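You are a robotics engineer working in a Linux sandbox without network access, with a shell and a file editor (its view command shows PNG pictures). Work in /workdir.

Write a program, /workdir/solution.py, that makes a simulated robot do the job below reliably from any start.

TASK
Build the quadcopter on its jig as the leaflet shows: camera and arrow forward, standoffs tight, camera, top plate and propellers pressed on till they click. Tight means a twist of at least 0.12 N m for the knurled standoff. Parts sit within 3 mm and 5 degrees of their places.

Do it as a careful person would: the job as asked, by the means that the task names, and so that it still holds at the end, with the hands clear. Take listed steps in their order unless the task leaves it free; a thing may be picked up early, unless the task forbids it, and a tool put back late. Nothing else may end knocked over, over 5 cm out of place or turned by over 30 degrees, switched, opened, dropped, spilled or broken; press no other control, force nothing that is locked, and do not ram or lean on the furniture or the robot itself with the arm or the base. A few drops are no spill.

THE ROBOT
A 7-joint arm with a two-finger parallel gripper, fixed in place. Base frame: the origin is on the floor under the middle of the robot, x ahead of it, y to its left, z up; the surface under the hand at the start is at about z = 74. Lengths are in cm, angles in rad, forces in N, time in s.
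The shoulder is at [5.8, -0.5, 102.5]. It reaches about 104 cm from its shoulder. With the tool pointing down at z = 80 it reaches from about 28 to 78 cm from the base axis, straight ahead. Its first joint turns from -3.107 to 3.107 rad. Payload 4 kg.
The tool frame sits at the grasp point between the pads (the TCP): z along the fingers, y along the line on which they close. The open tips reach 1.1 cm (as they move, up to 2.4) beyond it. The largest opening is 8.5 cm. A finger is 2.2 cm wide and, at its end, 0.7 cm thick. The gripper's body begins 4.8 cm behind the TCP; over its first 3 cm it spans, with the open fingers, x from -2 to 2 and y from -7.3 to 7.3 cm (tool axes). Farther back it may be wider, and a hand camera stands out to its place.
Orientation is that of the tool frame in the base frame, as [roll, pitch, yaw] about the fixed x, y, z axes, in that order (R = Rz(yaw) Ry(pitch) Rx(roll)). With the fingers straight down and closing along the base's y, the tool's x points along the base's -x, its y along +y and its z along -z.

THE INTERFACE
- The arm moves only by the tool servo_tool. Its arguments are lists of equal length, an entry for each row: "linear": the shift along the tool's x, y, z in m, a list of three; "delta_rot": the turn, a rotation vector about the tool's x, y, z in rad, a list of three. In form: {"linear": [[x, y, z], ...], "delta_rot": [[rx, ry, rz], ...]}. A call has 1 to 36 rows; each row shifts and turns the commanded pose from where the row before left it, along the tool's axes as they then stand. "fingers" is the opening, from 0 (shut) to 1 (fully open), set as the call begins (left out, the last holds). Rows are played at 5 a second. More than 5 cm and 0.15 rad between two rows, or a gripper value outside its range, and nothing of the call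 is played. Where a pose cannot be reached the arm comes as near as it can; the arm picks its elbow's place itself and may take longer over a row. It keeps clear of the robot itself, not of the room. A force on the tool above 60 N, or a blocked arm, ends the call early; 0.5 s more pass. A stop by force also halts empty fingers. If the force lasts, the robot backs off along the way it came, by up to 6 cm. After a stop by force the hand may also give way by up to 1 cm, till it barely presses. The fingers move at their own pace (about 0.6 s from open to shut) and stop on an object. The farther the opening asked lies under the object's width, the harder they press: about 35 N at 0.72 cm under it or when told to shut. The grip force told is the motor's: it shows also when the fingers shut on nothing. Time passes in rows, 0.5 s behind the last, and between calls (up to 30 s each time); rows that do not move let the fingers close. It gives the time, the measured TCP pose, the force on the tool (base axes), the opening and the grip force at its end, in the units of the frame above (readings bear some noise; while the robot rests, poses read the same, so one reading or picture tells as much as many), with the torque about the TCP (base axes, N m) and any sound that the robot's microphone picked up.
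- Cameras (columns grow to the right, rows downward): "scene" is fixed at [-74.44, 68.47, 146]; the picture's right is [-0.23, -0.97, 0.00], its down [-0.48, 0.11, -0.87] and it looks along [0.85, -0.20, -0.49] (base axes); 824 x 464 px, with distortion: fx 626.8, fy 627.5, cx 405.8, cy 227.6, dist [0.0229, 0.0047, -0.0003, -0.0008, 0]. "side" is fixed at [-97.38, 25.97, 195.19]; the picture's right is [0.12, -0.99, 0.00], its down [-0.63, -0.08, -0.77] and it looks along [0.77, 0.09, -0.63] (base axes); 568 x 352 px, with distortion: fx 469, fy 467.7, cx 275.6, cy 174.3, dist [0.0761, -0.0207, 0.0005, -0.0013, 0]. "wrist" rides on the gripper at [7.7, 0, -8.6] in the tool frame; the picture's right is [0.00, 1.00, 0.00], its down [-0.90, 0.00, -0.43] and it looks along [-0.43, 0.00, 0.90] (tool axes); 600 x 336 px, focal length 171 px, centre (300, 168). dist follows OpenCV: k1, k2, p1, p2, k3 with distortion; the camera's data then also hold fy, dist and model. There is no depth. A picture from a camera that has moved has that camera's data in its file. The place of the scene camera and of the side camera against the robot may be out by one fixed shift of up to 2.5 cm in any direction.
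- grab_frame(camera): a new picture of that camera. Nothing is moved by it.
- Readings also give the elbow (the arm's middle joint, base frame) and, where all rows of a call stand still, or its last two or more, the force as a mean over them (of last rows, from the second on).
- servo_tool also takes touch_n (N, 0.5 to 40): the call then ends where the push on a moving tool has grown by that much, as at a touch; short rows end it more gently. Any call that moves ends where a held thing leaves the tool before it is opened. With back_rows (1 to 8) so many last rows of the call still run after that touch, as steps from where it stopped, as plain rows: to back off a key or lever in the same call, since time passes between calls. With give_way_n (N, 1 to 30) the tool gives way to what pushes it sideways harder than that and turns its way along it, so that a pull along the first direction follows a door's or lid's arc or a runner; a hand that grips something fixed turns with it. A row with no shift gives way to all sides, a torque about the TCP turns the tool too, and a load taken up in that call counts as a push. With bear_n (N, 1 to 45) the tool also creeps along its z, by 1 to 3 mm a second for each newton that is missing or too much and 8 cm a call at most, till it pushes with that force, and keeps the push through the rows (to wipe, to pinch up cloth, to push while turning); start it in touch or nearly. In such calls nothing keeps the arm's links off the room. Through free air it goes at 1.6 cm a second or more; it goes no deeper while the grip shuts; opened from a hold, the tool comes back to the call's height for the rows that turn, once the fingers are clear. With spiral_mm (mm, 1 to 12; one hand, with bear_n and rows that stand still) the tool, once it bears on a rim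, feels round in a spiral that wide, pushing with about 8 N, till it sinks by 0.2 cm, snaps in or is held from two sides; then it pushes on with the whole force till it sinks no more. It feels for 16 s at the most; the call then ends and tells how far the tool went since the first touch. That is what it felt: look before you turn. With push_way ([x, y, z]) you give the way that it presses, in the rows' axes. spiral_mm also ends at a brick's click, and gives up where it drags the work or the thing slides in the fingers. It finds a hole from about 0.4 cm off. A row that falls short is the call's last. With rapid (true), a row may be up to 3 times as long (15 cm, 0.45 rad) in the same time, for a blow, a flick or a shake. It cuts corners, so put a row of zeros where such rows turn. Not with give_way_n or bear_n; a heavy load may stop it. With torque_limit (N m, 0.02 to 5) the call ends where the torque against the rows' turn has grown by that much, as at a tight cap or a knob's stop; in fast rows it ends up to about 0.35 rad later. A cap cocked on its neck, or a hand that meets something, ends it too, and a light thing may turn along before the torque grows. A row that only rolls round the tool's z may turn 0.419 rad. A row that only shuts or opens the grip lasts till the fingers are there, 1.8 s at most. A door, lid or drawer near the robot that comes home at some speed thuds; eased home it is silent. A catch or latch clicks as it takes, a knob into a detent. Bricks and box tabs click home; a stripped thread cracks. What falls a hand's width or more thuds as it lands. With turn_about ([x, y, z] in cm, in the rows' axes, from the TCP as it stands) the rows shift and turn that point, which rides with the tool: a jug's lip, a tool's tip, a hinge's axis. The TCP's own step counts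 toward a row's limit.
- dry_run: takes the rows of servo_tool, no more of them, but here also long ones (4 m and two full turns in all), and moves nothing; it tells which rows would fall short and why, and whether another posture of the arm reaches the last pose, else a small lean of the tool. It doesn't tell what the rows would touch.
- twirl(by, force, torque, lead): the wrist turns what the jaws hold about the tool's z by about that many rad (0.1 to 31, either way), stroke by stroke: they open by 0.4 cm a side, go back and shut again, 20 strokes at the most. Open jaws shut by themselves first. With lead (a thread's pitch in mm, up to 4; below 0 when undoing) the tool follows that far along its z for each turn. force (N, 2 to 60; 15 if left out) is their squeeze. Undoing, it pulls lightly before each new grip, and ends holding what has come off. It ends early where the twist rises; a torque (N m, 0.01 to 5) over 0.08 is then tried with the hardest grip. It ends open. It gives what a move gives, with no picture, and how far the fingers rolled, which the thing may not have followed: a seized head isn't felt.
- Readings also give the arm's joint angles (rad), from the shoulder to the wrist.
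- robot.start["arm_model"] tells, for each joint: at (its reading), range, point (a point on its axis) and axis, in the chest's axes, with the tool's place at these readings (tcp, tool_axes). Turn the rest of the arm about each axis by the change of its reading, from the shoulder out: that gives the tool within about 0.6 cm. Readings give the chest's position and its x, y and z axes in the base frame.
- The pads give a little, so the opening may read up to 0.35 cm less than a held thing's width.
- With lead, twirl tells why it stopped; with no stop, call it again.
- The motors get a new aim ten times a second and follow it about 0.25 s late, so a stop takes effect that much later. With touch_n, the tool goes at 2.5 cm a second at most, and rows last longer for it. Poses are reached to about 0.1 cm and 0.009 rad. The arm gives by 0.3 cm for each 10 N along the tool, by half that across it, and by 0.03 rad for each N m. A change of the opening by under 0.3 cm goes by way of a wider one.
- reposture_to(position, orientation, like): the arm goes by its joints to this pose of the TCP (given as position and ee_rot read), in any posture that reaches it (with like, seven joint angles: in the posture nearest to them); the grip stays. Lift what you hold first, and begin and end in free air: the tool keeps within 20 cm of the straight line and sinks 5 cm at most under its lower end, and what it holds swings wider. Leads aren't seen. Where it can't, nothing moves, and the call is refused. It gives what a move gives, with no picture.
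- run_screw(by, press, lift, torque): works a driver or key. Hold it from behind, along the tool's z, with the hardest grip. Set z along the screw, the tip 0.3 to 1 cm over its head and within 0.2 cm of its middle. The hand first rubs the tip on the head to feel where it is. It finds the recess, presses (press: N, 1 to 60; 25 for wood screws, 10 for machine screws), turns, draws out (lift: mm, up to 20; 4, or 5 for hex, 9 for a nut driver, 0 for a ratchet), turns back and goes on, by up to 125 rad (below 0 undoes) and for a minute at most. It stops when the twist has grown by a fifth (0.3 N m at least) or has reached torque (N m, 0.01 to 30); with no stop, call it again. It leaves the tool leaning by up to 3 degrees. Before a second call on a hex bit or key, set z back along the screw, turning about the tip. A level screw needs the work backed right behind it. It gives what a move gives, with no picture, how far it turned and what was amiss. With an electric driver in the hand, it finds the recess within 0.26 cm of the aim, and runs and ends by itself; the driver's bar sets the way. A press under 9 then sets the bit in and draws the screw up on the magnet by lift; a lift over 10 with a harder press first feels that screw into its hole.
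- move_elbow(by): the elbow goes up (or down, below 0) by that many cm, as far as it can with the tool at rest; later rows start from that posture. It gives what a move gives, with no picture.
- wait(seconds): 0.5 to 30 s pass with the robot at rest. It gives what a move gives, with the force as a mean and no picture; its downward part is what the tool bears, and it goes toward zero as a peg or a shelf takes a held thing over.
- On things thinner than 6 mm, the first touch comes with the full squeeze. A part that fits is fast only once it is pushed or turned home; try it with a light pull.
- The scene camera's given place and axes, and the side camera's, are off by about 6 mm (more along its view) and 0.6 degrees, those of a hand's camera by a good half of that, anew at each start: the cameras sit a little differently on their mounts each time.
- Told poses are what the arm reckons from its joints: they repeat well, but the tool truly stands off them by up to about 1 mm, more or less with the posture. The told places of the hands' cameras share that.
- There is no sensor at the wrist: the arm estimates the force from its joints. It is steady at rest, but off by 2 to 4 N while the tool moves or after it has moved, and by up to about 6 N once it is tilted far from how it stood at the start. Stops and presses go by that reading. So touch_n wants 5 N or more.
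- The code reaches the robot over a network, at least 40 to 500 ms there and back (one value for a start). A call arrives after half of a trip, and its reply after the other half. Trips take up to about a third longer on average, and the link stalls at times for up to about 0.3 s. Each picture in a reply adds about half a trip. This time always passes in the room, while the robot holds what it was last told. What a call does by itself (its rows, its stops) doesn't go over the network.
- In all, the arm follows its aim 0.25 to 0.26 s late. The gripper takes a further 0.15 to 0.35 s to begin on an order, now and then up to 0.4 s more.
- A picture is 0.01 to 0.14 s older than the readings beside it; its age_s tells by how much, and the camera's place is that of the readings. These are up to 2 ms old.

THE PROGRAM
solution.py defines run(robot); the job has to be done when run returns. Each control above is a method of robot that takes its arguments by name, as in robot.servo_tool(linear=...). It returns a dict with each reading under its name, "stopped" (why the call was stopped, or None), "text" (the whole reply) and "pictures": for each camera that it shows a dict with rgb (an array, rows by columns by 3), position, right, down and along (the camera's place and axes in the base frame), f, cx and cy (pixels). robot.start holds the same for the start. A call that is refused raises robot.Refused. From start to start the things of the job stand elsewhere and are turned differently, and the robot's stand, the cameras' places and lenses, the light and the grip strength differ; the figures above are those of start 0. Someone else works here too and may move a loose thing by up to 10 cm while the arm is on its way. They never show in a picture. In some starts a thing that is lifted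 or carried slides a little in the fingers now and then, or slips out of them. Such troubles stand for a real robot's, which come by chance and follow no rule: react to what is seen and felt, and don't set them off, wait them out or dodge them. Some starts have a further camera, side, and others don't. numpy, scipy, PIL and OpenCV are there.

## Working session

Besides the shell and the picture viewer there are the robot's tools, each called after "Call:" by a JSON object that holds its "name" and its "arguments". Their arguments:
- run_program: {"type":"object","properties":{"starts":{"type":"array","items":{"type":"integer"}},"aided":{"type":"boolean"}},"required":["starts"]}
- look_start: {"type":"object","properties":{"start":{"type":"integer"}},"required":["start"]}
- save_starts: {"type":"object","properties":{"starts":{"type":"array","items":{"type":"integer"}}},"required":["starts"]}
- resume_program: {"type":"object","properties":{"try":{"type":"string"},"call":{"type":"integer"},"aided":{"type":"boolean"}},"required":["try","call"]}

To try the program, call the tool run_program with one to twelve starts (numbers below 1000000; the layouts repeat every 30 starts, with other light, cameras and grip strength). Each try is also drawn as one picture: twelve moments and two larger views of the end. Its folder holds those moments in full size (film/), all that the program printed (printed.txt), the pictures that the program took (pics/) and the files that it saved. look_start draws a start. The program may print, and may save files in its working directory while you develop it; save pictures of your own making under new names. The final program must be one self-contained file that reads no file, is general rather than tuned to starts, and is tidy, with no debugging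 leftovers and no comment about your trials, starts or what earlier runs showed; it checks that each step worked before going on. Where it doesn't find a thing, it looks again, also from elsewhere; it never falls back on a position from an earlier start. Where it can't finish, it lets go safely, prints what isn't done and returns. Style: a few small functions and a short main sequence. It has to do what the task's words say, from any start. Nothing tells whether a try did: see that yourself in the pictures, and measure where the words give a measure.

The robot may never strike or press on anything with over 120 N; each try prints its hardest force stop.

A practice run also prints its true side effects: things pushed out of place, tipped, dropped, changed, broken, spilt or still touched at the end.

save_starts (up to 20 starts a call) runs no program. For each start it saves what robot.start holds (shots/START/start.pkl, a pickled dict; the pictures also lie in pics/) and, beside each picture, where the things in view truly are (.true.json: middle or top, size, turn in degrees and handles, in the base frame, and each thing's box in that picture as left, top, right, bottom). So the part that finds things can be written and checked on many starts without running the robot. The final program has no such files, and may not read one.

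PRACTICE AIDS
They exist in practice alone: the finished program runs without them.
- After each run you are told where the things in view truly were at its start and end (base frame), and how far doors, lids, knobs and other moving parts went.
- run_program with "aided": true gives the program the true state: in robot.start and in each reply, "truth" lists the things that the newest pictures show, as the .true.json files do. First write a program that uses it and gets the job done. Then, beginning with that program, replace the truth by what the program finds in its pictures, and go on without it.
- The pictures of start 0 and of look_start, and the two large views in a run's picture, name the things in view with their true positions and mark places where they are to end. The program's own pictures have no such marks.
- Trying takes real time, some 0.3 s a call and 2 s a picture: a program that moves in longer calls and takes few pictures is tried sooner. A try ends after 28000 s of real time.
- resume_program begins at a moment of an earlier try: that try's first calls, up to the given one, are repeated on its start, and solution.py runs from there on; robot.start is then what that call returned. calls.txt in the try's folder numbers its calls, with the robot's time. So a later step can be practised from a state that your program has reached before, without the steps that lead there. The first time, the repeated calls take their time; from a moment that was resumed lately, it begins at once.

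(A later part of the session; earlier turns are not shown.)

```bash
cd /workdir/dev && cat s7_plan.py
```

```text
# ---------------------------------------------------------------- planning

CARRY = 9.5
PLAY = 0.9
STEEPEST = 1.0
AROUND = np.arange(16) * np.pi / 8
MAP_CORNER, MAP_CELL, MAP_SIZE = np.array([-32, -67]), 0.5, (124, 268)


def posture_cost(T):
    """How awkward these poses of the tool are for the arm; inf where it can't take them."""
    up, ahead = -T[..., :3, 2], T[..., :3, 0]
    wrist = T[..., :3, 3] + WRIST * up - SHOULDER
    span, azimuth = norm(wrist), np.arctan2(wrist[..., 1], wrist[..., 0])
    droop = np.arccos(np.clip((span ** 2 + FOREARM ** 2 - UPPER_ARM ** 2) / (2 * span * FOREARM), -1, 1))
    pitch = np.arcsin(wrist[..., 2] / span) - droop
    flat = (up[..., 0] + 1j * up[..., 1]) * np.exp(-1j * azimuth)
    wrist_bend = (flat.real + 1j * up[..., 2]) * -np.exp(-1j * pitch)
    level = ahead - ahead[..., 2:] / (1.000001 + up[..., 2:]) * (up + Z)
    heading = wrap(np.arctan2(level[..., 1], level[..., 0]) - azimuth)
    lean = np.arccos(np.clip(up[..., 2], -1, 1))
    roll = abs(heading - 0.4 * flat.imag) + 0.4 * lean
    able = (span > NEAREST) & (span < FARTHEST) & (wrist_bend.real > -0.35) & (roll < 2.8) & (lean < STEEPEST + 0.15)
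    strain = 0.4 * ramp(span, FARTHEST - 3, FARTHEST) + 0.5 * ramp(roll, 2, 2.8) + 0.8 * ramp(wrist_bend.imag, -0.1, 0.3)
    return np.where(able, lean + strain, np.inf)


def within_reach(T):
    """The pose, shifted toward or away from the shoulder if need be."""
    wrist = place(T, -WRIST * Z) - SHOULDER
    near, far = (np.sqrt(max(span ** 2 - wrist[2] ** 2, 400)) for span in (NEAREST, FARTHEST))
    radius = norm(wrist[:2])
    return shifted(T, wrist * [1, 1, 0] * (np.clip(radius, near, far) / radius - 1))


def lowest(T, corners):
    return (T[..., 2, :3] @ corners.T).min(-1) + T[..., 2, 3]


def hull_of(width):
    return hand_shape(round(min(width, 8.5), 1))


def clearance(T, width, cloud):
    """The gap between the hand and the points that it does not pass over."""
    hull = hull_of(width)
    local = place(inv(T), cloud[cloud[:, 2] > lowest(T, hull.corners) - 0.02])
    return hull.depth(local[(abs(local[:, :2]) < 11).all(1)]).min(initial=9)


def crowding(T, width, cloud):
    """The cost of working the fingers here; inf where they would hit something."""
    room = min(clearance(T, width + PLAY, cloud), clearance(T, width, cloud))
    return np.inf if room < 0.08 else 1.5 * ramp(room, 0.7, 0) ** 2


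def cheapest(costs, more):
    """The index at which cost and further cost are least. The further cost is worked out only where it matters."""
    totals = {}
    for i in np.argsort(costs)[:600]:
        if costs[i] > min(totals.values(), default=np.inf):
            break
        totals[i] = costs[i] + more(i)
    return min(totals, key=totals.get)


def grounded(T, shape, level=0):
    return shifted(T, (level - lowest(T, shape.corners)) * Z)


def setting_down(kind, held, width, give=0.0):
    """The most upright way to let go of a held part on the bench: its pose then, the rest it falls to, and the cost."""
    for rest, steepest in product(kind.rests, STEEPEST + give - np.arange(4) * 0.06):
        lean = swing(-(rest @ inv(held))[:3, 2], Z)
        excess = max(norm(lean) - steepest, 0)
        T = grounded(pose(turn=unit(lean) * excess) @ rest, kind.shape)
        steady = max(kind.steady, 0.4 * (tilt_of(rest) > 0.1))
        if excess < steady + 0.06 + give and lowest(T @ inv(held), hull_of(width).corners) > -0.08 - 3 * give:
            return T, rest, tilt_of(rest) + 0.5 * excess
    return grounded(kind.rests[0], kind.shape), kind.rests[0], np.inf


class Grip:
    """A pose of the tool in a part's frame."""

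    def __init__(self, kind, T, width, cost):
        self.kind, self.pose, self.width = kind, T, width
        self.lean = np.arccos(np.clip(-T[2, 2], -1, 1))
        blind = T[:2, 0] @ T[:2, 3] > 5
        self.cost = cost + 0.3 * blind

    @cached_property
    def extra(self):
        """What it costs if the grip can't stand the part upright; inf if the hand would hit the part itself."""
        cloud = place(inv(self.pose), self.kind.shape.cloud)
        if any(hull_of(self.width + play).depth(cloud).min() < room for play, room in ((0, -.05), (.3, .03), (PLAY, .03))):
            return np.inf
        return 2 * setting_down(self.kind, inv(self.pose), self.width)[2]


@lru_cache(None)
def pad_poses(width, height, steep):
    """Poses of the tool on a handle, leaning about the line of closing, each with what it costs."""
    line, poses = np.linspace(0.01, height, 12)[:, None] * Z, []
    for flip, lean in product((0, np.pi), np.arange(-9, 10) * np.pi / 18):
        T = yawed(flip) @ DOWN @ pose(turn=lean * Y)
        low = -np.sign(T[2, 0] + 1e-9)
        corner, inward = (1.1 * low, 0, reach_of_tips(width)), -low * np.sign(T[0, 0])
        aslant = steep and abs(lean) > 0.6
        offsets = (.9, .6, .3, -.3, -.6) if aslant else [max(0.3, 1.1 - 1.7 * abs(lean))] * int(abs(lean) < 0.9)
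        for offset, level in product(offsets, (-.4, 0, .2, .4, .6)[1 - aslant:]):
            G = pose((-inward * offset, 0, level * height)) @ T @ inv(pose(corner))
            on_pad = place(inv(G), line)
            share = np.mean((abs(on_pad[:, 0]) < 1.11) & (on_pad[:, 2] < corner[2]))
            if share > 0.3:
                poses.append((G, 0.5 * abs(lean) + 3 * (1 - share) ** 2 + 0.2 * abs(level)))
    return poses


@lru_cache(None)
def grips_of(kind):
    return [Grip(kind, frame @ G, width, cost + more) for frame, width, height, cost in kind.handles
            for G, more in pad_poses(width, height, len(kind.rests) > 1)]


def righting_grips(kind, rest):
    """Poses of the tool, one of each direction, that take a part from this rest and can stand it upright."""
    rest, poses = grounded(rest, kind.shape), {}
    for grip in grips_of(kind):
        direction = tuple(grip.pose[:3, :3].round(2).ravel())
        if direction not in poses and grip.lean < STEEPEST + kind.steady + 0.06:
            if lowest(rest @ grip.pose, hull_of(grip.width).corners) > 0.05 and grip.extra < 1.5:
                poses[direction] = rest @ grip.pose
    return np.reshape(list(poses.values()), (-1, 4, 4))


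Plan = namedtuple("Plan", "grip seat cost")


def choose_grip(thing, cloud, floor, failures, seats=None):
    """The cheapest grip on the thing. With seats, only one that also works at one of them."""
    limit = 0.01 if thing.kind is STANDOFF else 0.36
    grips = [grip for grip in grips_of(thing.kind) if seats is None or grip.lean < limit]
    if seats is not None and any(sits_over(thing, seat) for seat in seats):
        seats = seats[[np.argmax(seats[:, :3, 0] @ thing.T[:3, 0])]]
    poses = np.array([grip.pose for grip in grips])
    tools = thing.T @ poses
    costs = [grip.cost for grip in grips] + posture_cost(tools) + 0.1 * posture_cost(shifted(tools, 3 * Z))
    for T in failures:
        costs += 1.2 * (norm(tools[:, :3, 3] - T[:3, 3]) < 1.5) * (abs(tools[:, :3, 1] @ T[:3, 1]) > 0.95)
    there = np.zeros((1, len(grips)))
    if seats is not None:
        there = posture_cost(seats[:, None] @ poses) + posture_cost(shifted(seats[:, None] @ poses, 3 * Z))
    near = cloud[norm(cloud - thing.middle) < 40]
    best = Plan(None, None, np.inf)
    for i in np.argsort(costs + there.min(0)):
        grip = grips[i]
        if costs[i] + there[:, i].min() >= best.cost:
            break
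        if lowest(tools[i], hull_of(grip.width).corners) < floor or costs[i] + grip.extra >= best.cost:
            continue
        cost = costs[i] + grip.extra + crowding(tools[i], grip.width, near)
        for k in np.argsort(there[:, i]):
            if cost + there[k, i] < best.cost:
                seat = None if seats is None else seats[k]
                total = cost + there[k, i] + (0 if seat is None else crowding(seat @ grip.pose, grip.width, cloud))
                if total < best.cost:
                    best = Plan(grip, seat, total)
    return best


def sits_over(thing, seat):
    """Whether the part is already on the studs, pins or socket of its seat."""
    off = gap(thing.T, seat, thing.shape.middle)
    turned = 0 if thing.kind.spins else abs(off[5])
    return norm(off[:2]) < 0.25 and -0.4 < off[2] < thing.kind.entry and tilt_of(thing.T) < 0.12 and turned < 0.08


def overhang(upper, lower):
    """How many points of one thing lie over the other."""
    if norm(upper.middle - lower.middle) > upper.shape.radius + lower.shape.radius:
        return 0
    eye, points = place(inv(lower.T), lower.middle + 1000 * Z), place(inv(lower.T), upper.cloud)
    distance = lower.shape.cast(eye, unit(points - eye))[0]
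    return np.sum(np.isfinite(distance) & (distance > norm(points - eye)))


class Bench:
    """What is known of the bench: the jig, the leaflet, the loose parts and the fitted ones."""

    def __init__(self, jig, leaflet):
        self.jig, self.leaflet, self.floor = jig, leaflet, jig[2, 3]
        self.loose, self.built, self.lifted = [], [], []
        self.failures, self.doubts, self.bad_spots, self.mishaps = [], [], [], []
        self.fixed = [(JIG, jig), (RACKS, jig)]
        self.fixed_cloud = np.vstack([place(T, shape.cloud) for shape, T in [*self.fixed, (LEAFLET_ROOM, leaflet)]])
        self.airframe = [Thing(kind, jig @ seat) for kind, seat in STEPS]

    def bodies(self, without=None):
        return self.fixed + bodies(thing for thing in self.built + self.loose if thing is not without)

    def cloud(self, things):
        return np.vstack([self.fixed_cloud, *(thing.cloud for thing in self.built + things)])

    def others(self, thing):
        return [other for other in self.loose if other is not thing]

    def wanted(self):
        return Counter(kind for kind, _ in STEPS) - Counter(thing.kind for thing in self.built)

    def update(self, views, point=None, radius=65):
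        """Find the loose parts anew, all of them or those round a point."""
        middle = np.zeros(2) if point is None else place(inv(self.jig), point)[:2]
        low, high = np.maximum(middle - radius, (-30, -64)), np.minimum(middle + radius, (25, 64))
        near = [thing for thing in self.loose if abs(place(inv(self.jig), thing.middle)[:2] - middle).max() < radius]
        far = [thing for thing in self.loose if thing not in near]
        for view in views:
            view.confine([(BENCH_TOP, self.jig)])
            view.disregard([(LEAFLET_ROOM, self.leaflet), *bodies(self.built + far)])
        unseen = self.wanted() - Counter(thing.kind for thing in far if thing.trust > 0.4 and not self.doubted(thing))
        fresh = detect(self.wanted(), views, self.jig, low, (*high, 8 if self.built else 4),
                       self.fixed + bodies(self.built + far), near, [kind for kind in self.wanted() if not unseen[kind]])
        ranked = sorted(fresh + far, key=lambda thing: self.doubted(thing) - thing.trust - 0.25 * (thing in fresh))
        self.loose = [thing for kind, count in self.wanted().items() for thing in [t for t in ranked if t.kind is kind][:count]]
        return [thing for thing in fresh if thing in self.loose]

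    def doubted(self, thing):
        """Whether eyes or fingers have twice failed to find such a part here."""
        return sum(doubt.kind is thing.kind and norm(doubt.middle - thing.middle) < 2.5 for doubt in self.doubts) > 1

    def lying_on(self, thing):
        return [other for other in self.others(thing) if overhang(other, thing) > max(3, overhang(thing, other))]

    def plan(self, thing, seats=None):
        return choose_grip(thing, self.cloud(self.others(thing)), self.floor, self.failures, seats)

    def first_to_move(self, thing, waiting=()):
        """The part that has to go first for this one to come free: itself, one on it, one beside it, or None."""
        hindering, free = self.lying_on(thing), self.plan(thing).grip is not None
        if not free and (grip := choose_grip(thing, self.cloud([]), self.floor, self.failures).grip):
            hindering += sorted(self.others(thing), key=lambda t: clearance(thing.T @ grip.pose, grip.width + PLAY, t.cloud))[:1]
        for other in hindering:
            if other not in waiting and (first := self.first_to_move(other, (*waiting, thing))):
                return first
        return thing if free else None

    def in_the_way(self, seat):
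        """The loose parts that are on the jig or close to a seat."""
        def on_jig(thing):
            return abs(place(inv(self.jig), thing.cloud)[:, :2]).max(1).min() < 9.5

        return [t for t in self.loose if (on_jig(t) or seat.distance(t.cloud).min() < 1) and not self.doubted(t)]

    def scraping(self, points, shift, things):
        """How much the points come up against the jig, the airframe and these things on a straight way."""
        cloud = self.cloud(things)
        path = points + np.linspace(0, shift, 2 + int(norm(shift) / 0.4))[:, None]
        gaps = KDTree(cloud[cloud[:, 2] > points[:, 2].min() + 0.3]).query(path, distance_upper_bound=3)[0]
        return np.exp(-gaps / 0.4).sum() / len(points)

    def way_out(self, points):
        """The level shift that brings these points out from under the airframe."""
        roof = self.heights(bodies(self.built), -1)
        shifts = [polar(reach, angle) for reach in np.arange(0, 14, 0.5) for angle in AROUND]
        free = [shift for shift in shifts if (points[:, 2] > roof[self.cells(points + shift)]).all()]
        if points[:, 2].min() > self.floor + 2.2 or not free or not free[0].any():
            return np.zeros(3)
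        return min(free[:80], key=lambda shift: self.scraping(points, shift, self.loose))

    def stroke(self, thing, ways, rise):
        """The poses at which shut fingers begin and end the best push on the thing, or None if they have no room."""
        others, points = self.others(thing), thing.cloud
        cloud, levels = self.cloud(others), points[:, 2].min() + np.array([.25, .55]) * min(np.ptp(points[:, 2]), 2)
        costs, strokes = [], []
        for way in ways:
            scraping = self.scraping(points, 2 * way, others)
            for quarter, lean, level in product(QUARTERS, (0, .4, -.4, .8, -.8), levels):
                T = tool_pose(thing.middle, np.arctan2(way[1], way[0]) + quarter) @ pose(turn=lean * Y)
                T = grounded(T @ pose(-reach_of_tips(0) * Z), hull_of(0), level)
                while clearance(T, 0, points) < 0.25:
                    T = shifted(T, -0.2 * way)
                costs.append(scraping + posture_cost(T) + 0.1 * (level - levels[0]))
                strokes.append([shifted(T, reach * (way + rise * Z)) for reach in (0, 1.2, 2.4)])

        def tightness(i):
            return max(crowding(T, 0, cloud) for T in strokes[i])

        best = cheapest(costs, tightness)
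        return strokes[best][::2] if costs[best] + tightness(best) < np.inf else None

    def cells(self, points):
        """Where the points are on a map of the bench."""
        index = np.int32((place(inv(self.jig), points)[..., :2] - MAP_CORNER) / MAP_CELL)
        return tuple(np.moveaxis(np.clip(index, 0, np.array(MAP_SIZE) - 1), -1, 0))

    def heights(self, things, least):
        """A map of the tops of these bodies."""
        heights = np.full(MAP_SIZE, self.floor + least)
        for cloud in (place(T, shape.cloud) for shape, T in things):
            np.maximum.at(heights, self.cells(cloud), cloud[:, 2])
        return heights

    def ceiling(self):
        """A map of the height at which a part can be carried."""
        return cv2.dilate(self.heights([*self.bodies(), (CLUTTER, self.jig)], 3.9), np.ones((13, 13))) + 1.3

    def room(self):
        """A map of the distance from anything that a part should not be put on."""
        free = np.zeros(MAP_SIZE, np.uint8)
        free[28:110, 8:-8] = 1
        unsearched = self.lifted if len(self.loose) + len(self.built) + 1 < len(STEPS) else []
        free[self.cells(self.cloud(self.loose + self.airframe + unsearched))] = 0
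        return cv2.distanceTransform(cv2.erode(free, np.ones((2, 2))), cv2.DIST_L2, 3) * MAP_CELL

    def free_spot(self, load, width, start):
        """A pose on the bare bench for the held part, from which it is easy to take again."""
        room, (release, rest, _) = self.room(), setting_down(load.kind, load.T, width, 0.06)
        spots = place(self.jig, np.array(list(product(np.arange(-16, 23, 1.0), np.arange(-60, 60, 1.0), [0]))))
        away = norm((spots - SHOULDER)[:, :2])
        spots = spots[(room[self.cells(spots)] > 1.5) & (away > 32) & (away < 66)]
        frames = turned_at_random(6000, np.pi)
        frames[:, :3, 3] = CHANCE.choice(spots, len(frames))
        frames = frames @ pose(-place(release, load.shape.middle) * [1, 1, 0])
        poses, rim = frames @ release, thinned(load.shape.cloud, 1.5)
        gaps = room[self.cells(np.einsum("nij,mj->nmi", poses[:, :3, :3], rim) + poses[:, None, :3, 3])].min(1)
        tools = poses @ inv(load.T)
        costs = (posture_cost(tools) + 0.1 * posture_cost(shifted(tools, 6 * Z)) + 3 * ramp(gaps, 4, 0) ** 2
                 + 0.008 * norm(tools[:, :3, 3] - start) + ramp(norm((poses[:, :3, 3] - SHOULDER)[:, :2]), 64, 72))
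        if tilt_of(rest) > 0.1:
            costs += posture_cost(frames[:, None] @ righting_grips(load.kind, rest)).min(1, initial=4) + 2 * ramp(gaps, 7, 0)
        for point in self.bad_spots:
            costs += 2 * (norm(poses[:, :3, 3] - point) < 8)
        cloud, costs = self.cloud(self.loose), costs + 50 * (gaps < 0.4)
        return poses[cheapest(costs, lambda i: min(crowding(tools[i], width, cloud), 9))]
```

```bash
cd /workdir/dev && cat s8_act.py
```

```text
# ---------------------------------------------------------------- handling parts

PROBES = [polar(reach, angle) for reach, count in ((0.17, 3), (0.32, 5))
          for k in range(count) for angle in (k * np.pi / count, k * np.pi / count + np.pi)]


class Trouble(Exception):
    """A step went otherwise than planned."""


class Worker:
    """The hand at the bench. `load` is the part in the fingers, posed in the tool's frame."""

    def __init__(self, hand, bench):
        self.hand, self.bench, self.load, self.grip_width = hand, bench, None, 0
        _W[:] = [self]  #dev

    # -------- moving

    def points(self):
        """Points all over the hand and its load, in the tool's frame."""
        hulls = [hull_of(width) for width in (self.hand.width, 1.5)]
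        load = [place(self.load.T, self.load.shape.cloud)] if self.load else []
        return np.vstack([*(hull.corners for hull in hulls), hulls[0].cloud, *load])

    def raised(self, T, level=CARRY, way=Z):
        """The pose, drawn back along a way till the hand and its load are above a level."""
        return shifted(T, way / way[2] * max(0, self.bench.floor + level - lowest(T, self.points())))

    def clears_leaflet(self, T):
        points = np.vstack([self.points(), hull_of(8.5).cloud])
        return LEAFLET_ROOM.depth(place(inv(self.bench.leaflet) @ T, points)).min() > 0.5

    def forward(self, T):
        """The pose, brought toward the robot till it is level with the jig."""
        return shifted(T, self.bench.jig[:3, 0] * max(0, -place(inv(self.bench.jig), T[:3, 3])[0]))

    def route(self, *stops):
        """Poses over the stops, clear of all that stands on the bench. A load is kept low."""
        path = [stops[0], *(T for A, B in zip(stops, stops[1:]) for T in between(A, B, 4.2, 0.135))]
        ceiling, points = np.maximum(self.bench.ceiling(), 0 if self.load else self.bench.floor + CARRY), self.points()
        needed = []
        for T in path:
            swept = place(within_reach(T), points)
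            needed.append(T[2, 3] + max(0, (ceiling[self.bench.cells(swept)] - swept[:, 2]).max()))
        return [within_reach(shifted(T, (max(needed[max(k - 1, 0):k + 2]) - T[2, 3]) * Z)) for k, T in enumerate(path)]

    def travel(self, goal, **options):
        """Rise and go over the goal, round the leaflet."""
        for _ in range(2):
            A = self.hand.aim
            for via in ([], [self.forward(A)], [self.forward(goal)], [self.forward(A), self.forward(goal)]):
                path = self.route(A, *via, goal)
                if all(map(self.clears_leaflet, path[1:-1])):
                    break
            forced_drop(self, path)  #dev
            arrived = self.hand.go(*path, step=4.9, **options)
            self.check_load()
            if arrived:
                return
            note('travel short', extra(self.hand), self.hand.joints.round(2))  #dev
            self.straighten()
        raise Trouble("the arm does not get there")

    def straighten(self):
        """Rise, and bring the elbow up and the wrist back from its stops."""
        hand = self.hand
        hand.go(self.raised(hand.aim, CARRY + 3))
        hand.play([hand.aim @ yawed(share * hand.joints[6]) for share in np.linspace(0, 0.15, 5)])
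        for level, lean in ((18, 0), (28, 0), (38, 1.1)):
            hand.go(within_reach(self.raised(self.forward(hand.aim), level)))
            ahead = bearing(hand.aim)
            upright = over(45, ahead, self.bench.floor + level + 6, 0)
            if hand.unfold(tool_pose(upright[:3, 3], ahead, polar(lean, ahead - np.pi / 2))):
                break
        note(' straight', hand.joints.round(2))  #dev
        self.check_load()

    def move(self, *goals, **options):
        arrived = self.hand.go(*goals, **options)
        self.check_load()
        if not arrived:
            raise Trouble(f"the arm stopped: {self.hand.stopped}")

    def feel(self, goal, step, force=7):
        """Go toward the goal till something is touched. Tells how far it still is."""
        self.hand.go(goal, step=step, touch_n=force)
        self.check_load()
        return norm((self.hand.tool - goal)[:3, 3])

    @property
    def slipped(self):
        return "left the tool" in (self.hand.stopped or "") or self.hand.width < 0.5 * self.grip_width

    def check_load(self):
        if self.load and self.slipped:
            raise Trouble("the part slipped out")

    # -------- looking

    def look(self):
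        return self.hand.look((BENCH, self.bench.jig))

    def viewpoint(self, T, point):
        """The pose, shifted till the leaflet neither touches the hand nor hides the point."""
        leaflet = self.bench.leaflet
        side = place(inv(leaflet), point)[1]
        way = leaflet[:3, 1] * np.sign(side) if abs(side) > 22 else leaflet[:3, 0]
        for shift in range(40):
            goal = within_reach(shifted(T, shift * way))
            sight = place(inv(leaflet), np.linspace(place(goal, LENS), point, 12)[:-2])
            if self.clears_leaflet(goal) and (shift > 10 or LEAFLET_ROOM.depth(sight).min() > 1):
                return goal
        return within_reach(self.forward(T))

    def views_of(self, point, level=CARRY, offsets=((0, 5.5), (10, 0), (0, -5.5))):
        """Pictures of a point from some places above it."""
        if self.hand.twisted:
            self.straighten()
        away = (point - SHOULDER) * [1, 1, 0]
        roll = np.clip(wrap(lean_and_heading(self.hand.aim)[1] - bearing(self.hand.aim)), -1.6, 1.6)
        lean = np.interp(norm(away), (22, 32, 62, 90), (-.25, 0, 0, .7)) * np.cross(unit(away), Z)
        T = tool_pose(point, np.arctan2(away[1], away[0]) + roll, lean)
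        views = []
        for x, y in offsets:
            self.travel(self.viewpoint(self.raised(T @ pose((-x, y, 0)), level, -T[:3, 2]), point), fingers=1)
            views.append(self.look())
        return views

    def look_round(self, point):
        fresh = self.bench.update(self.views_of(point, 16, ((-6, 8), (10, 0), (-6, -8))), point, 18)
        note('look round', place(inv(self.bench.jig), point).round(0), [(t.kind.name[:6], round(float(t.trust), 2)) for t in fresh])  #dev

    def survey(self):
        self.travel(over(45, bearing(self.hand.aim), self.bench.floor + 21, 1.57), fingers=1)
        self.bench.update(survey(self.hand, self.bench.jig))
        report(self.bench)  #dev

    def examine(self, thing):
        """The part as close views show it, or None if it isn't there."""
        bench, views = self.bench, self.views_of(thing.middle)
        fresh = bench.update(views, thing.middle, 9)
        found = min((t for t in fresh if t.kind is thing.kind), key=lambda t: norm(t.middle - thing.middle), default=thing)
        needed = 0.3 if found in fresh else 0.55 if all(t.distance(thing.middle) > 0.3 for t in fresh) else np.inf
        found.views, bench.loose = views, bench.others(found)
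        found.trust = self.refit(found) if needed < 1 else 0
        if found.trust > needed:
            bench.loose.append(found)
            return found
        note(' not found', thing.kind.name, fp(inv(self.bench.jig) @ thing.T), needed, off_truth(thing))  #dev
        bench.doubts.append(Thing(thing.kind, thing.T))
        self.look_round(thing.middle)

    def refit(self, thing, bonus=0.0):
        """Fit the part to its views, lying level if they allow it. Gives the support."""
        others, shape, floor = self.bench.bodies(thing), thing.shape, self.bench.floor
        T, share = identify(thing, thing.views, others, floor, bonus)
        if thing.kind is STANDOFF and abs(T[2, 2]) < 0.7:
            T = T @ yawed(np.arctan2(-T[2, 0], T[2, 1]))
        if thing.kind in (CONTROLLER, FLIGHT) and T[2, 2] * (-1 if looks_plain(T, thing.views) else 1) < -0.7:
            T = T @ about(0.385 * Z, OVER)[0]
        turn = swing(T[:3, :3] @ thing.kind.rest_of(T)[2, :3], Z)
        level = nudged(T, np.r_[0, 0, 0, turn], place(T, shape.middle))
        level, its_share = fit(shape, level, thing.views, others, (3, 2, 2), (.5, .5, .5, 1e-4, 1e-4, .2))
        if its_share > share - 0.03:
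            T, share = level, max(share, its_share)
        thing.T = grounded(T, shape, floor) if lowest(T, shape.corners) < floor + 0.25 else T
        note(' fit', thing.kind.name, fp(inv(self.bench.jig) @ thing.T), 'sup %.2f' % share, off_truth(thing))  #dev
        return share

    def refit_load(self):
        """See how the part sits in the fingers. If it is not where it was, it is looked for where it can have slid to."""
        view, load, others = self.look(), self.load, self.bench.bodies()
        tool, pads = view.tool, reach_of_tips(self.grip_width) * Z - Z

        def attempt(x=0, z=0, swivel=0, spin=0, slack=(.2, .1, .2, .04, .15, .06)):
            start = nudged(load.T, np.r_[x, 0, z, swivel * Y], pads) @ yawed(spin)
            T, share = fit(load.shape, tool @ start, [view], others, (4, 3, 2, 2), slack, axes=tool[:3, :3])
            off = gap(inv(tool) @ T, load.T, place(inv(load.T), pads))
            return share - 0.15 * norm(off[:3]) - 0.25 * norm(off[3:]), share, inv(tool) @ T

        firm, loose = attempt(slack=(.06, .06, .06, .02, .04, .04)), attempt()
        best = loose if loose[1] > firm[1] + 0.06 else firm
        if best[0] < (0.3 if load.kind is STANDOFF else 0.55):
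            slides = [*product((-.4, 0, .4), (0, .4, .8), (-.5, -.25, 0, .25, .5)), *product([0], [0], [0], (-.27, -.13, .13, .27))]
            other = max((attempt(*slide) for slide in slides), key=lambda a: a[0])
            note('  wide %.2f %.2f' % (best[0], other[0]))  #dev
            best = other if other[0] > best[0] + 0.12 else best
        note(' held', fm(gap(best[2], load.T, load.shape.middle)), 'sup %.2f w %.2f' % (best[1], self.hand.width), off_truth(Thing(load.kind, tool @ best[2])))  #dev
        if best[1] < 0.25:
            raise Trouble("the part is not seen in the fingers")
        load.T = best[2]

    # -------- taking and putting down

    def approach(self, thing, grip):
        """Bring the fingers over the part and look at it once more. Gives the pose of the tool on it."""
        goal = thing.T @ grip.pose
        back, top = -goal[:3, 2], thing.cloud[:, 2].max() - self.bench.floor
        self.travel(self.raised(goal, CARRY, back), fingers=min(1, (grip.width + PLAY) / 8.5))
        self.move(self.raised(shifted(goal, 3 * back), top + 0.5, back), step=2.5)
        view, before = self.look(), thing.T
        edges = Edges(thing.shape, before, view, self.bench.bodies(thing), 3)
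        note(' hover col %.2f sup %.2f n %d' % (evidence(thing.shape, thing.T[None], [view])[1][0], support([edges], thing.T), len(edges.points)))  #dev
        if evidence(thing.shape, before[None], [view])[1][0] < 0.1 or support([edges], before) < 0.22:
            raise Trouble("the part has moved")
        thing.views.append(view)
        self.refit(thing, 0.05)
        thing.views = []
        if norm(turn_of(thing.T @ inv(before))) > 0.7:
            raise Trouble("the part lies otherwise")
        return thing.T @ grip.pose

    def grasp(self, thing, grip):
        hand, goal = self.hand, self.approach(thing, grip)
        back = -goal[:3, 2]
        self.bench.failures.append(goal)
        self.move(shifted(goal, back * ((hand.aim - goal)[:3, 3] @ back)))
        if self.feel(shifted(goal, 0.4 * back), 0.5, 8) > 0.3 or self.feel(goal, 0.2, 9) > 0.3:
            raise Trouble("the fingers met something")
        hand.open(0, 3)
        note(' shut', '%.2f of %.2f' % (hand.width, grip.width), hand.force.round(0))  #dev
        if not -0.35 < hand.width - grip.width < 0.35:
            hand.open(max(hand.width, grip.width) + PLAY)
            self.bench.doubts.append(Thing(thing.kind, thing.T))
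            raise Trouble("the grip has the wrong width")
        self.bench.loose.remove(thing)
        self.load, self.grip_width = Thing(thing.kind, inv(hand.tool) @ thing.T), grip.width

    def lift(self):
        if self.load.kind in (BOTTOM, CLAMP, TOP):
            self.bench.lifted.append(Thing(self.load.kind, self.hand.tool @ self.load.T))
        aside = self.bench.way_out(place(self.hand.tool, self.points()))
        if aside.any(): note(' way out', aside.round(1))  #dev
        blocked = aside.any() and self.feel(shifted(self.hand.aim, aside + 0.15 * Z), 0.3) > 0.5
        if blocked or self.feel(shifted(self.hand.aim, 1.5 * Z), 0.5, 20) > 0.5:
            self.let_go()
            raise Trouble("the part is caught")
        self.travel(self.hand.aim)
        self.refit_load()
        self.bench.failures.pop()

    def let_go(self):
        """Open the fingers a little and draw them back. Gives the part as it was left."""
        thing, self.load = Thing(self.load.kind, self.hand.tool @ self.load.T, 0.6), None
        if self.hand.width < self.grip_width + 0.5:
            self.hand.open(self.grip_width + PLAY, 2)
        self.withdraw()
        return thing

    def withdraw(self):
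        back = -self.hand.aim[:3, 2]
        if lowest(self.hand.aim, self.points()) < self.bench.floor + CARRY - 0.5:
            self.hand.go(shifted(self.hand.aim, 2 * back), step=1)
            self.hand.go(within_reach(self.raised(self.hand.aim, CARRY, back)))

    def put_aside(self, look=True):
        """Stand the held part on a free spot."""
        bench = self.bench
        spot = bench.free_spot(self.load, self.grip_width, self.hand.aim[:3, 3])
        bench.bad_spots.append(spot[:3, 3])
        self.travel(spot @ inv(self.load.T))
        if look:
            self.refit_load()
        goal = self.raised(spot @ inv(self.load.T), 0)
        spare = lowest(goal, hull_of(self.grip_width).corners) - bench.floor
        self.move(shifted(goal, 2.5 * Z), step=2.5)
        if self.feel(shifted(goal, 0.4 * Z), 0.5) > 0.6:
            raise Trouble("the spot is taken")
        self.feel(shifted(goal, -np.clip(spare, 0.1, 0.6) * Z), 0.12, 6)
        note(' aside', fp(inv(self.bench.jig) @ spot), fm(gap(self.hand.tool @ self.load.T, spot, np.zeros(3))), self.hand.force.round(0))  #dev
        bench.bad_spots.pop()
        bench.loose.append(self.let_go())

    def shove(self, thing, ways, rise=0.0):
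        """Push a part with shut fingers; a rising stroke tips it over. Tells whether there was room for that."""
        stroke = self.bench.stroke(thing, ways, rise)
        if stroke is None:
            return False
        start, end = stroke
        back = -start[:3, 2]
        note(' shove', rise, fp(inv(self.bench.jig) @ thing.T), fp(inv(self.bench.jig) @ start), (end - start)[:3, 3].round(1))  #dev
        self.travel(self.raised(start, CARRY, back), fingers=0)
        self.move(shifted(start, 3 * back), step=2.5)
        if self.feel(start, 0.5) < 0.3:
            self.feel(end, 0.25)
        self.withdraw()
        return True

    def topple(self, thing):
        """Push over a propeller that stands on its nose."""
        across = unit(np.cross(thing.T[:3, 0], Z))
        return self.shove(thing, [way for way in (across, -across) if way @ thing.T[:3, 2] < 0.2], 0.65)

    def recover(self):
        """Get the hand free and empty, and see what lies under it."""
        for _ in range(3):
            with suppress(Trouble):
                if self.load and not self.slipped:
                    return self.put_aside(look=False)
        if self.load and not self.slipped:
            self.hand.go(shifted(self.hand.aim, (self.bench.floor - lowest(self.hand.aim, self.points())) * Z), step=0.5, touch_n=7)
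        point = place(self.hand.tool @ self.load.T, self.load.shape.middle) if self.load else self.hand.tool[:3, 3].copy()
        point[2] = self.bench.floor + 1
        self.bench.mishaps.append(point)
        if self.load:
            self.let_go()
        self.withdraw()
        with suppress(Trouble):
            self.look_round(point)

    # -------- fitting

    def height(self, seat):
        return (self.hand.tool @ self.load.T)[2, 3] - seat[2, 3]

    def bear(self, force, rows, **options):
        """Push down with a force, then ease off."""
        hand = self.hand
        hand.play([hand.aim] * rows, bear_n=force, push_way=(-hand.aim[2, :3]).tolist(), **options)
        hand.aim = shifted(hand.tool, -0.03 * max(hand.force[2], 0) * Z)
        note(' bear', force, options, hand.force.round(0), extra(hand))  #dev
        self.check_load()
        hand.play([shifted(hand.aim, 0.03 * max(hand.force[2] - 4, 0) * Z)])

    def probe(self, seat):
        """While the part stands on a stud's tip, lift it and try beside that. Rubbing would drag the loose frame along."""
        goal, entry = seat @ inv(self.load.T), self.load.kind.entry
        for offset in PROBES:
            if self.height(seat) < entry - 0.6:
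                break
            beside = goal @ pose(offset)
            self.move(shifted(self.hand.aim, (entry + 0.5 - self.height(seat)) * Z), shifted(beside, (entry + 0.5) * Z))
            self.feel(shifted(beside, -0.15 * Z), 0.25)
            note(' probe', fm(gap(self.hand.tool @ self.load.T, seat, np.zeros(3))))  #dev
        if self.load.kind.stop < self.height(seat) < entry - 0.6:
            self.let_go()
            raise Trouble("the part sticks on its way down")

    def spiral(self, seat):
        """Rub the part round on its rim, for as long as it sinks."""
        for _ in range(3):
            before = self.height(seat)
            if before > self.load.kind.stop:
                self.bear(20 if self.load.kind.clicks else 10, 3, spiral_mm=3)
                note(' after', fm(gap(self.hand.tool @ self.load.T, seat, np.zeros(3))))  #dev
            if self.height(seat) > before - 0.2:
                break

    def lower(self, seat):
        """Let the held part down, feeling for its place if it stands up. Tells whether it got there."""
        goal, kind = seat @ inv(self.load.T), self.load.kind
        self.feel(shifted(goal, self.height(seat) * Z), 0.25)
        self.feel(shifted(goal, -0.15 * Z), 0.25)
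        note(' down', fm(gap(self.hand.tool @ self.load.T, seat, np.zeros(3))), self.hand.force.round(0), extra(self.hand))  #dev
        self.probe(seat) if kind.on_studs else self.spiral(seat)
        return self.height(seat) <= kind.stop

    def thread(self, seat):
        """Bring the held part down over its studs, pins or socket."""
        kind = self.load.kind
        self.travel(shifted(seat, (kind.entry + 0.8) * Z) @ inv(self.load.T))
        for _ in range(3):
            self.move(shifted(seat, (kind.entry + 0.8) * Z) @ inv(self.load.T), step=2.5)
            self.refit_load()
            goal = seat @ inv(self.load.T)
            if tilt_of(goal @ DOWN) > 0.55 or clearance(goal, self.grip_width, self.bench.cloud([])) < -0.25:
                raise Trouble("the part has shifted in the fingers")
            self.move(shifted(goal, (kind.entry + 0.4) * Z))
            if self.lower(seat):
                return
        raise Trouble("the part does not go on")

    def click(self, seat, clicks):
        """Press till a click has been heard. Without one, the part has to stand a light pull."""
        for force in (15, 25, 35):
            if self.hand.clicks == clicks:
                self.bear(force, 8)
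                note(' pressed', fm(gap(self.hand.tool @ self.load.T, seat, np.zeros(3))))  #dev
        if self.hand.clicks == clicks and self.feel(shifted(self.hand.aim, 0.9 * Z), 0.1) < 0.2:
            raise Trouble("the part does not click")

    def centre(self, seat):
        """Take up the play of the arm that the held propeller is on. Gives the propeller's pose."""
        here, jig = (self.hand.tool @ self.load.T)[:3, 3], self.bench.jig
        off = (min((place(jig, polar(14, a)) for a in DIAGONALS), key=lambda p: norm(p - here)) - here) * [1, 1, 0]
        if norm(off) > 0.15:
            self.feel(shifted(self.hand.aim, off), 0.06)
            note(' centre', (off * 10).round(1), self.hand.force.round(0), extra(self.hand))  #dev
        return shifted(seat, (self.hand.tool @ self.load.T - seat)[:3, 3] * [1, 1, 0])

    def tighten(self, seat):
        """Screw the standoff down, with the hand on its axis."""
        hand = self.hand
        if norm((hand.tool - seat)[:2, 3]) > 0.15 or tilt_of(hand.tool @ DOWN) > 0.04:
            note(' recentre', (hand.tool - seat)[:2, 3].round(2), round(tilt_of(hand.tool @ DOWN), 2))  #dev
            load, self.load = self.load, None
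            hand.open(self.grip_width + PLAY, 2)
            self.move(tool_pose(place(seat, 4.7 * Z), lean_and_heading(hand.aim)[1]), step=0.5)
            self.load = Thing(STANDOFF, inv(hand.tool) @ shifted(seat, 0.4 * Z))
        for _ in range(5):
            hand.read(hand.robot.twirl(by=21, force=15, torque=0.2, lead=0.8))
            hand.aim = hand.tool
            note(' twirl', fm(gap(self.hand.tool @ self.load.T, seat, np.zeros(3)))[:16], extra(hand))  #dev
            if "rose to the torque" in hand.text:
                return
        self.let_go()
        raise Trouble("the standoff does not get tight")

    def confirm(self, thing):
        """Check that a part sits on its seat, the right way round."""
        views, others = [self.look()], self.bench.bodies()
        for _ in range(2):
            T, share = fit(thing.shape, thing.T, views, others, (5, 3, 2), (.3, .3, .3, .1, .1, .1))
            off = gap(T, thing.T, thing.shape.middle)
            rival = max((fit(thing.shape, T @ guise, views, others, (3, 2))[1] for guise in thing.kind.guises), default=0)
            note(' end', fm(off), 'sup %.2f rival %.2f col %.2f' % (share, rival, evidence(thing.shape, thing.T[None], views)[1][0]), off_truth(thing))  #dev
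            askew = norm(off[3:5 if thing.kind is STANDOFF else 6]) > max(0.08, 0.25 / thing.shape.radius)
            if share > max(0.35, rival - 0.06) and norm(off[:3]) < 0.28 and not askew:
                return self.bench.built.append(thing)
            views = views + self.views_of(thing.middle) if len(views) == 1 else views
        self.bench.loose.append(Thing(thing.kind, T, share))
        raise Trouble("the part is not on its seat")

    def install(self, thing, plan):
        """Take the part to its seat, unless it is there already, and make it fast."""
        self.grasp(thing, plan.grip)
        clicks, seat = self.hand.clicks, plan.seat
        if not (sits_over(thing, seat) and self.lower(seat)):
            self.lift()
            self.thread(seat)
        if thing.kind.clicks:
            self.click(seat, clicks)
        if thing.kind in PROPELLERS:
            seat = self.centre(seat)
        if thing.kind is STANDOFF:
            self.tighten(seat)
        self.let_go()
        self.confirm(Thing(thing.kind, seat))

    def find_seat(self, seat, carriers):
        """Move a seat to where the part that carries it is: the airframe has some play."""
        carrier = min((t for t in self.bench.built if t.kind in carriers), key=lambda t: norm(t.middle - seat.middle))
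        views = self.views_of(seat.middle)
        T, share = fit(carrier.shape, carrier.T, views, self.bench.bodies(carrier), (4, 3, 2), (.05, .05, .05, 1e-4, 1e-4, .05))
        note(' seat', fm(gap(T, carrier.T, place(inv(carrier.T), seat.middle))), 'sup %.2f' % share)  #dev
        if share > 0.4:
            seat.T, carrier.T = shifted(seat.T, (T @ inv(carrier.T) @ seat.T - seat.T)[:3, 3] * [1, 1, 0]), T
```

```bash
cd /workdir/dev && cat s9_main.py s4_hand.py
```

```text
# ---------------------------------------------------------------- the job

def survey(hand, jig):
    """Pictures of the whole bench from two arcs."""
    ahead, views = bearing(jig @ DOWN), []
    for radius, z, roll, sweep in ((52, 21, 1.57, np.linspace(1.1, -1.1, 9)), (60, 25, 0, np.linspace(-1, 1, 6))):
        for azimuth in ahead + sweep:
            start = bearing(hand.aim)
            hand.go(*(over(radius, a, jig[2, 3] + z, roll) for a in np.linspace(start, azimuth, 2 + int(abs(azimuth - start) / 0.4))[1:]))
            views.append(hand.look((BENCH, jig)))
    return views


def search(worker, kind):
    """The handiest loose part of the kind. If none is known, the bench is searched from above and then from close by."""
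    bench = worker.bench
    places = 2 * bench.mishaps[-1:] + [thing.middle for thing in bench.lifted] + [None]
    places += list(place(bench.jig, [(x, y, 1) for y in (25, 50, 0, -25, -50) for x in (10, -12)]))
    for point in places:
        if any(thing.kind is kind and not bench.doubted(thing) for thing in bench.loose):
            break
        worker.survey() if point is None else worker.look_round(point)
    return min((thing for thing in bench.loose if thing.kind is kind), default=None,
               key=lambda t: 200 * bench.doubted(t) + 50 * len(bench.lying_on(t)) + norm(t.middle - bench.jig[:3, 3]))


def advance(worker, thing, seat=None, urge=0):
    """One move toward fitting a part: move what hinders it, stand it where it can be taken straight, or fit it."""
    bench = worker.bench
    for _ in range(4):
        thing = worker.examine(thing)
        if thing is None or (thing.kind in PROPELLERS and tilt_of(thing.T) > 2 and worker.topple(thing)):
            return
        first = bench.first_to_move(thing)
        if first is thing or first is None:
            break
        note(' first', first.kind.name)  #dev
        thing, seat = first, None
    if first is None or not thing.views:
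        if thing.trust > 0.55 and lowest(thing.T, thing.shape.corners) < bench.floor + 2:
            if worker.shove(thing, [polar(1, angle) for angle in AROUND]):
                return
        bench.doubts.append(Thing(thing.kind, thing.T))
        raise Trouble("no way to take the part")
    plan = bench.plan(thing)
    if seat:
        direct = bench.plan(thing, seat.T @ thing.kind.turns)
        plan = direct if direct.cost < plan.cost + 1.5 + urge else plan
    note(' plan', 'aside' if plan.seat is None else 'direct', 'at %.1f %.1f %.1f' % tuple(plan.grip.pose[:3, 3]), 'w %.1f lean %.0f cost %.2f' % (plan.grip.width, np.degrees(plan.grip.lean), plan.cost))  #dev
    if plan.seat is None:
        worker.grasp(thing, plan.grip)
        worker.lift()
        worker.put_aside()
    else:
        worker.install(thing, plan)


def fit_part(worker, seat):
    """Tells whether the part got onto its seat."""
    bench, count = worker.bench, len(worker.bench.built)
    note('==', seat.kind.name, 't %.0f cpu %.0f' % (worker.hand.time, _tm.process_time()))  #dev
    for tries in range(20):
        try:
            if seat.kind in (CAMERA, *PROPELLERS) and tries % 4 == 0:
                worker.find_seat(seat, [CLAMP] if seat.kind is CAMERA else ARMS)
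            thing = search(worker, seat.kind)
            if thing is None:
                return False
            hindering = [other for other in bench.in_the_way(seat) if other is not thing]
            advance(worker, hindering[0]) if hindering else advance(worker, thing, seat, 0.5 * tries)
        except Trouble as trouble:
            note('!!', trouble, extra(worker.hand))  #dev
            worker.recover()
        if len(bench.built) > count:
            return True
    return False


def run(robot):
    cv2.setNumThreads(1)
    hand = Hand(robot)
    jig, views = locate_jig(hand)
    if jig is None:
        return print("Nothing is built: the jig was not found.")
    views = views[1:] + survey(hand, jig)
    worker = Worker(hand, Bench(jig, find_leaflet(jig, views)))
    worker.bench.update(views)
    del views
    report(worker.bench)  #dev
    for number, seat in enumerate(worker.bench.airframe):
        if not fit_part(worker, seat):
            print("Not fitted:", ", ".join(kind.name for kind, _ in STEPS[number:]))
            break
    with suppress(Trouble):
        worker.travel(over(40, bearing(jig @ DOWN), jig[2, 3] + 25, 0), fingers=1)
    finish(worker)  #dev


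# ---------------------------------------------------------------- the arm

SHOULDER = np.array([6, 0, 102.5])
UPPER_ARM, FOREARM, WRIST = 42.1, 31.4, 30.95
NEAREST, FARTHEST = 25.5, 72.5
DOWN = pose(turn=np.pi * X)


def bearing(T):
    """The direction in which the arm stretches out for this pose of the tool."""
    wrist = place(T, -WRIST * Z) - SHOULDER
    return np.arctan2(wrist[1], wrist[0])


def lean_and_heading(T):
    lean = swing(Z, -T[:3, 2])
    ahead = pose(turn=-lean) @ T[:, 0]
    return lean, np.arctan2(ahead[1], ahead[0])


def tool_pose(at, heading, lean=(0, 0, 0)):
    return pose(at, lean) @ yawed(heading) @ DOWN


def between(A, B, step=4.5, turn=0.14):
    """Poses from A to B. The hand turns the way that keeps the last joint off its stop."""
    (lean_a, heading_a), (lean_b, heading_b) = lean_and_heading(A), lean_and_heading(B)
    heading_a, heading_b = (bearing(T) + wrap(h - bearing(T)) for T, h in ((A, heading_a), (B, heading_b)))
    if abs(wrap(heading_b - heading_a)) < 0.1 and norm((B - A)[:3, 3]) < 10:
        heading_b = heading_a + wrap(heading_b - heading_a)
    angle = abs(heading_b - heading_a) + norm(lean_b - lean_a)
    count = int(max(norm((B - A)[:3, 3]) / step, angle / turn)) + 1
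    return [tool_pose((A + t * (B - A))[:3, 3], heading_a + t * (heading_b - heading_a), lean_a + t * (lean_b - lean_a))
            for t in np.arange(1, count + 1) / count]


class Hand:
    """The robot. `tool` is the measured pose of the TCP, `aim` the commanded one."""

    def __init__(self, robot):
        self.robot, self.clicks = robot, 0
        self.read(robot.start)
        self.aim, self.mount = self.tool, Mount(inv(self.tool) @ told_pose(robot.start["pictures"]["wrist"]))

    def read(self, reply):
        self.tool = pose(reply["position"], Rotation.from_euler("xyz", reply["ee_rot"]).as_rotvec())
        self.width, self.force = reply["gripper_width"], np.array(reply["contact_force"])
        self.joints, self.text, self.stopped = np.array(reply["joint angles"]), reply["text"], reply["stopped"]
        self.clicks += bool(re.search("heard:.*(snap|click)", self.text))
        self.time = reply['time_s']; _TRUTH[:] = reply.get('truth') or _TRUTH; heard(self)  #dev

    def rows(self, poses):
        steps = [inv(A) @ B for A, B in zip([self.aim, *poses], poses)]
        return dict(linear=[(S[:3, 3] / 100).tolist() for S in steps], delta_rot=[turn_of(S).tolist() for S in steps])

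    def play(self, poses, **options):
        """Move through the poses. Tells whether all of them were played."""
        for first in range(0, len(poses), 36):
            chunk = poses[first:first + 36]
            self.read(self.robot.servo_tool(**self.rows(chunk), **options))
            if self.stopped or "out of reach" in self.text:
                self.aim = self.tool
                return False
            self.aim = chunk[-1]
        return True

    def go(self, *goals, step=4.5, **options):
        poses = [T for A, B in zip([self.aim, *goals], goals) for T in between(A, B, step, 0.145)]
        done = self.play(poses, **options)
        if "touch_n" not in options and norm((self.tool - self.aim)[:3, 3]) > 0.2:
            self.aim = self.tool
        return done

    def open(self, width, rows=1):
        self.play([self.aim] * rows, fingers=float(np.clip(width / 8.5, 0, 1)))

    def look(self, bench=None):
        """Take a picture. It is taken in free air, where the tool is at its aim."""
        reply = self.robot.grab_frame(camera="wrist")
        keep(reply, self)  #dev
        if self.twisted: note(' joints', self.joints.round(2))  #dev
        view = View(reply["pictures"]["wrist"], self.tool, self.width, self.mount, bench)
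        self.aim = self.tool = view.tool
        return view

    @property
    def twisted(self):
        return abs(self.joints[2]) > 0.7 or abs(self.joints[4]) > 1.3 or abs(self.joints[6]) > 3

    def unfold(self, goal):
        """Go to the goal with the elbow up and the arm in one plane. Tells whether the arm could."""
        like = [bearing(goal), 0.4, 0, 1.4, 0, 1.3, wrap(lean_and_heading(goal)[1] - bearing(goal))]
        angles = Rotation.from_matrix(goal[:3, :3]).as_euler("xyz")
        try:
            self.read(self.robot.reposture_to(position=goal[:3, 3].tolist(), orientation=angles.tolist(), like=like))
        except self.robot.Refused:
            note('refused', self.joints.round(2), str(__import__('sys').exc_info()[1])[:200])  #dev
            return False
        self.aim = self.tool
        return True
```

```bash
cd /workdir/dev && cat x_gym.py; awk -F'[][]' '$2>=88 && $2<=130' ../runs/022_start9/log.txt | cut -c1-260 | head -90
```

```text
_sd = setting_down
def sd_over(kind, held, width, give=0.0):
    for rest, steepest in product(sorted(kind.rests, key=lambda r: -tilt_of(r)), STEEPEST + give - np.arange(4) * 0.06):
        lean = swing(-(rest @ inv(held))[:3, 2], Z)
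        excess = max(norm(lean) - steepest, 0)
        T = grounded(pose(turn=unit(lean) * excess) @ rest, kind.shape)
        steady = 0.5 if kind in ARMS else 1.2
        if kind in PROPELLERS and tilt_of(rest) > 3 and abs(unit(lean) @ rest[:3, 0]) > .5: steady = .3
        if kind in PROPELLERS and tilt_of(rest) < 3: steady = .2
        if excess < steady + 0.06 + give and lowest(T @ inv(held), hull_of(width).corners) > -0.08 - 3 * give:
            return T, np.eye(4), 2 * (np.pi - tilt_of(rest)) + 0.5 * excess
    return grounded(kind.rests[0], kind.shape), kind.rests[0], np.inf
def mode(kind, over):
    global setting_down
    setting_down = (lambda k, *a: (sd_over if k is kind else _sd)(k, *a)) if over else _sd
    for g in grips_of(kind): g.__dict__.pop('extra', None)
def run(robot):
    cv2.setNumThreads(1)
    hand = Hand(robot)
    jig, views = locate_jig(hand)
    views = views[1:] + survey(hand, jig)
    w = Worker(hand, Bench(jig, find_leaflet(jig, views))); b = w.bench
    b.update(views); del views
    rng = np.random.default_rng(int(abs(jig[:3, 3].sum()) * 1000))
    for kind in [PROPELLERS[rng.integers(2)], ARMS[rng.integers(2)], [FLIGHT, CONTROLLER][rng.integers(2)], PROPELLERS[rng.integers(2)]]:
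        note('== GYM', kind.name, 't %.0f' % hand.time)
        thing = search(w, kind)
        if thing is None: continue
        at, res = thing.middle, []
        for over, limit in ((True, 4), (False, 7)):
            mode(kind, over)
            for i in range(limit):
                try:
                    c = [t for t in b.loose if t.kind is kind] or [search(w, kind)]
                    thing = c[-1] if i or not over else thing
                    thing = w.examine(thing)
                    if thing is None: continue
                    res.append('%s%.0f' % ('o' if over else 'r', np.degrees(tilt_of(thing.T))))
                    if tilt_of(thing.T) > 2 if over else tilt_of(thing.T) < .45: break
                    ex = w.examine; state_ = [thing]
                    w.examine = lambda t: state_.pop() if state_ and t is state_[0] else ex(t)
                    try: advance(w, thing)
                    finally: del w.examine
                except Trouble as e:
                    note('!!', e, extra(hand)); res.append('!'); w.recover()
        print(kind.name, *res)
    finish(w)
```

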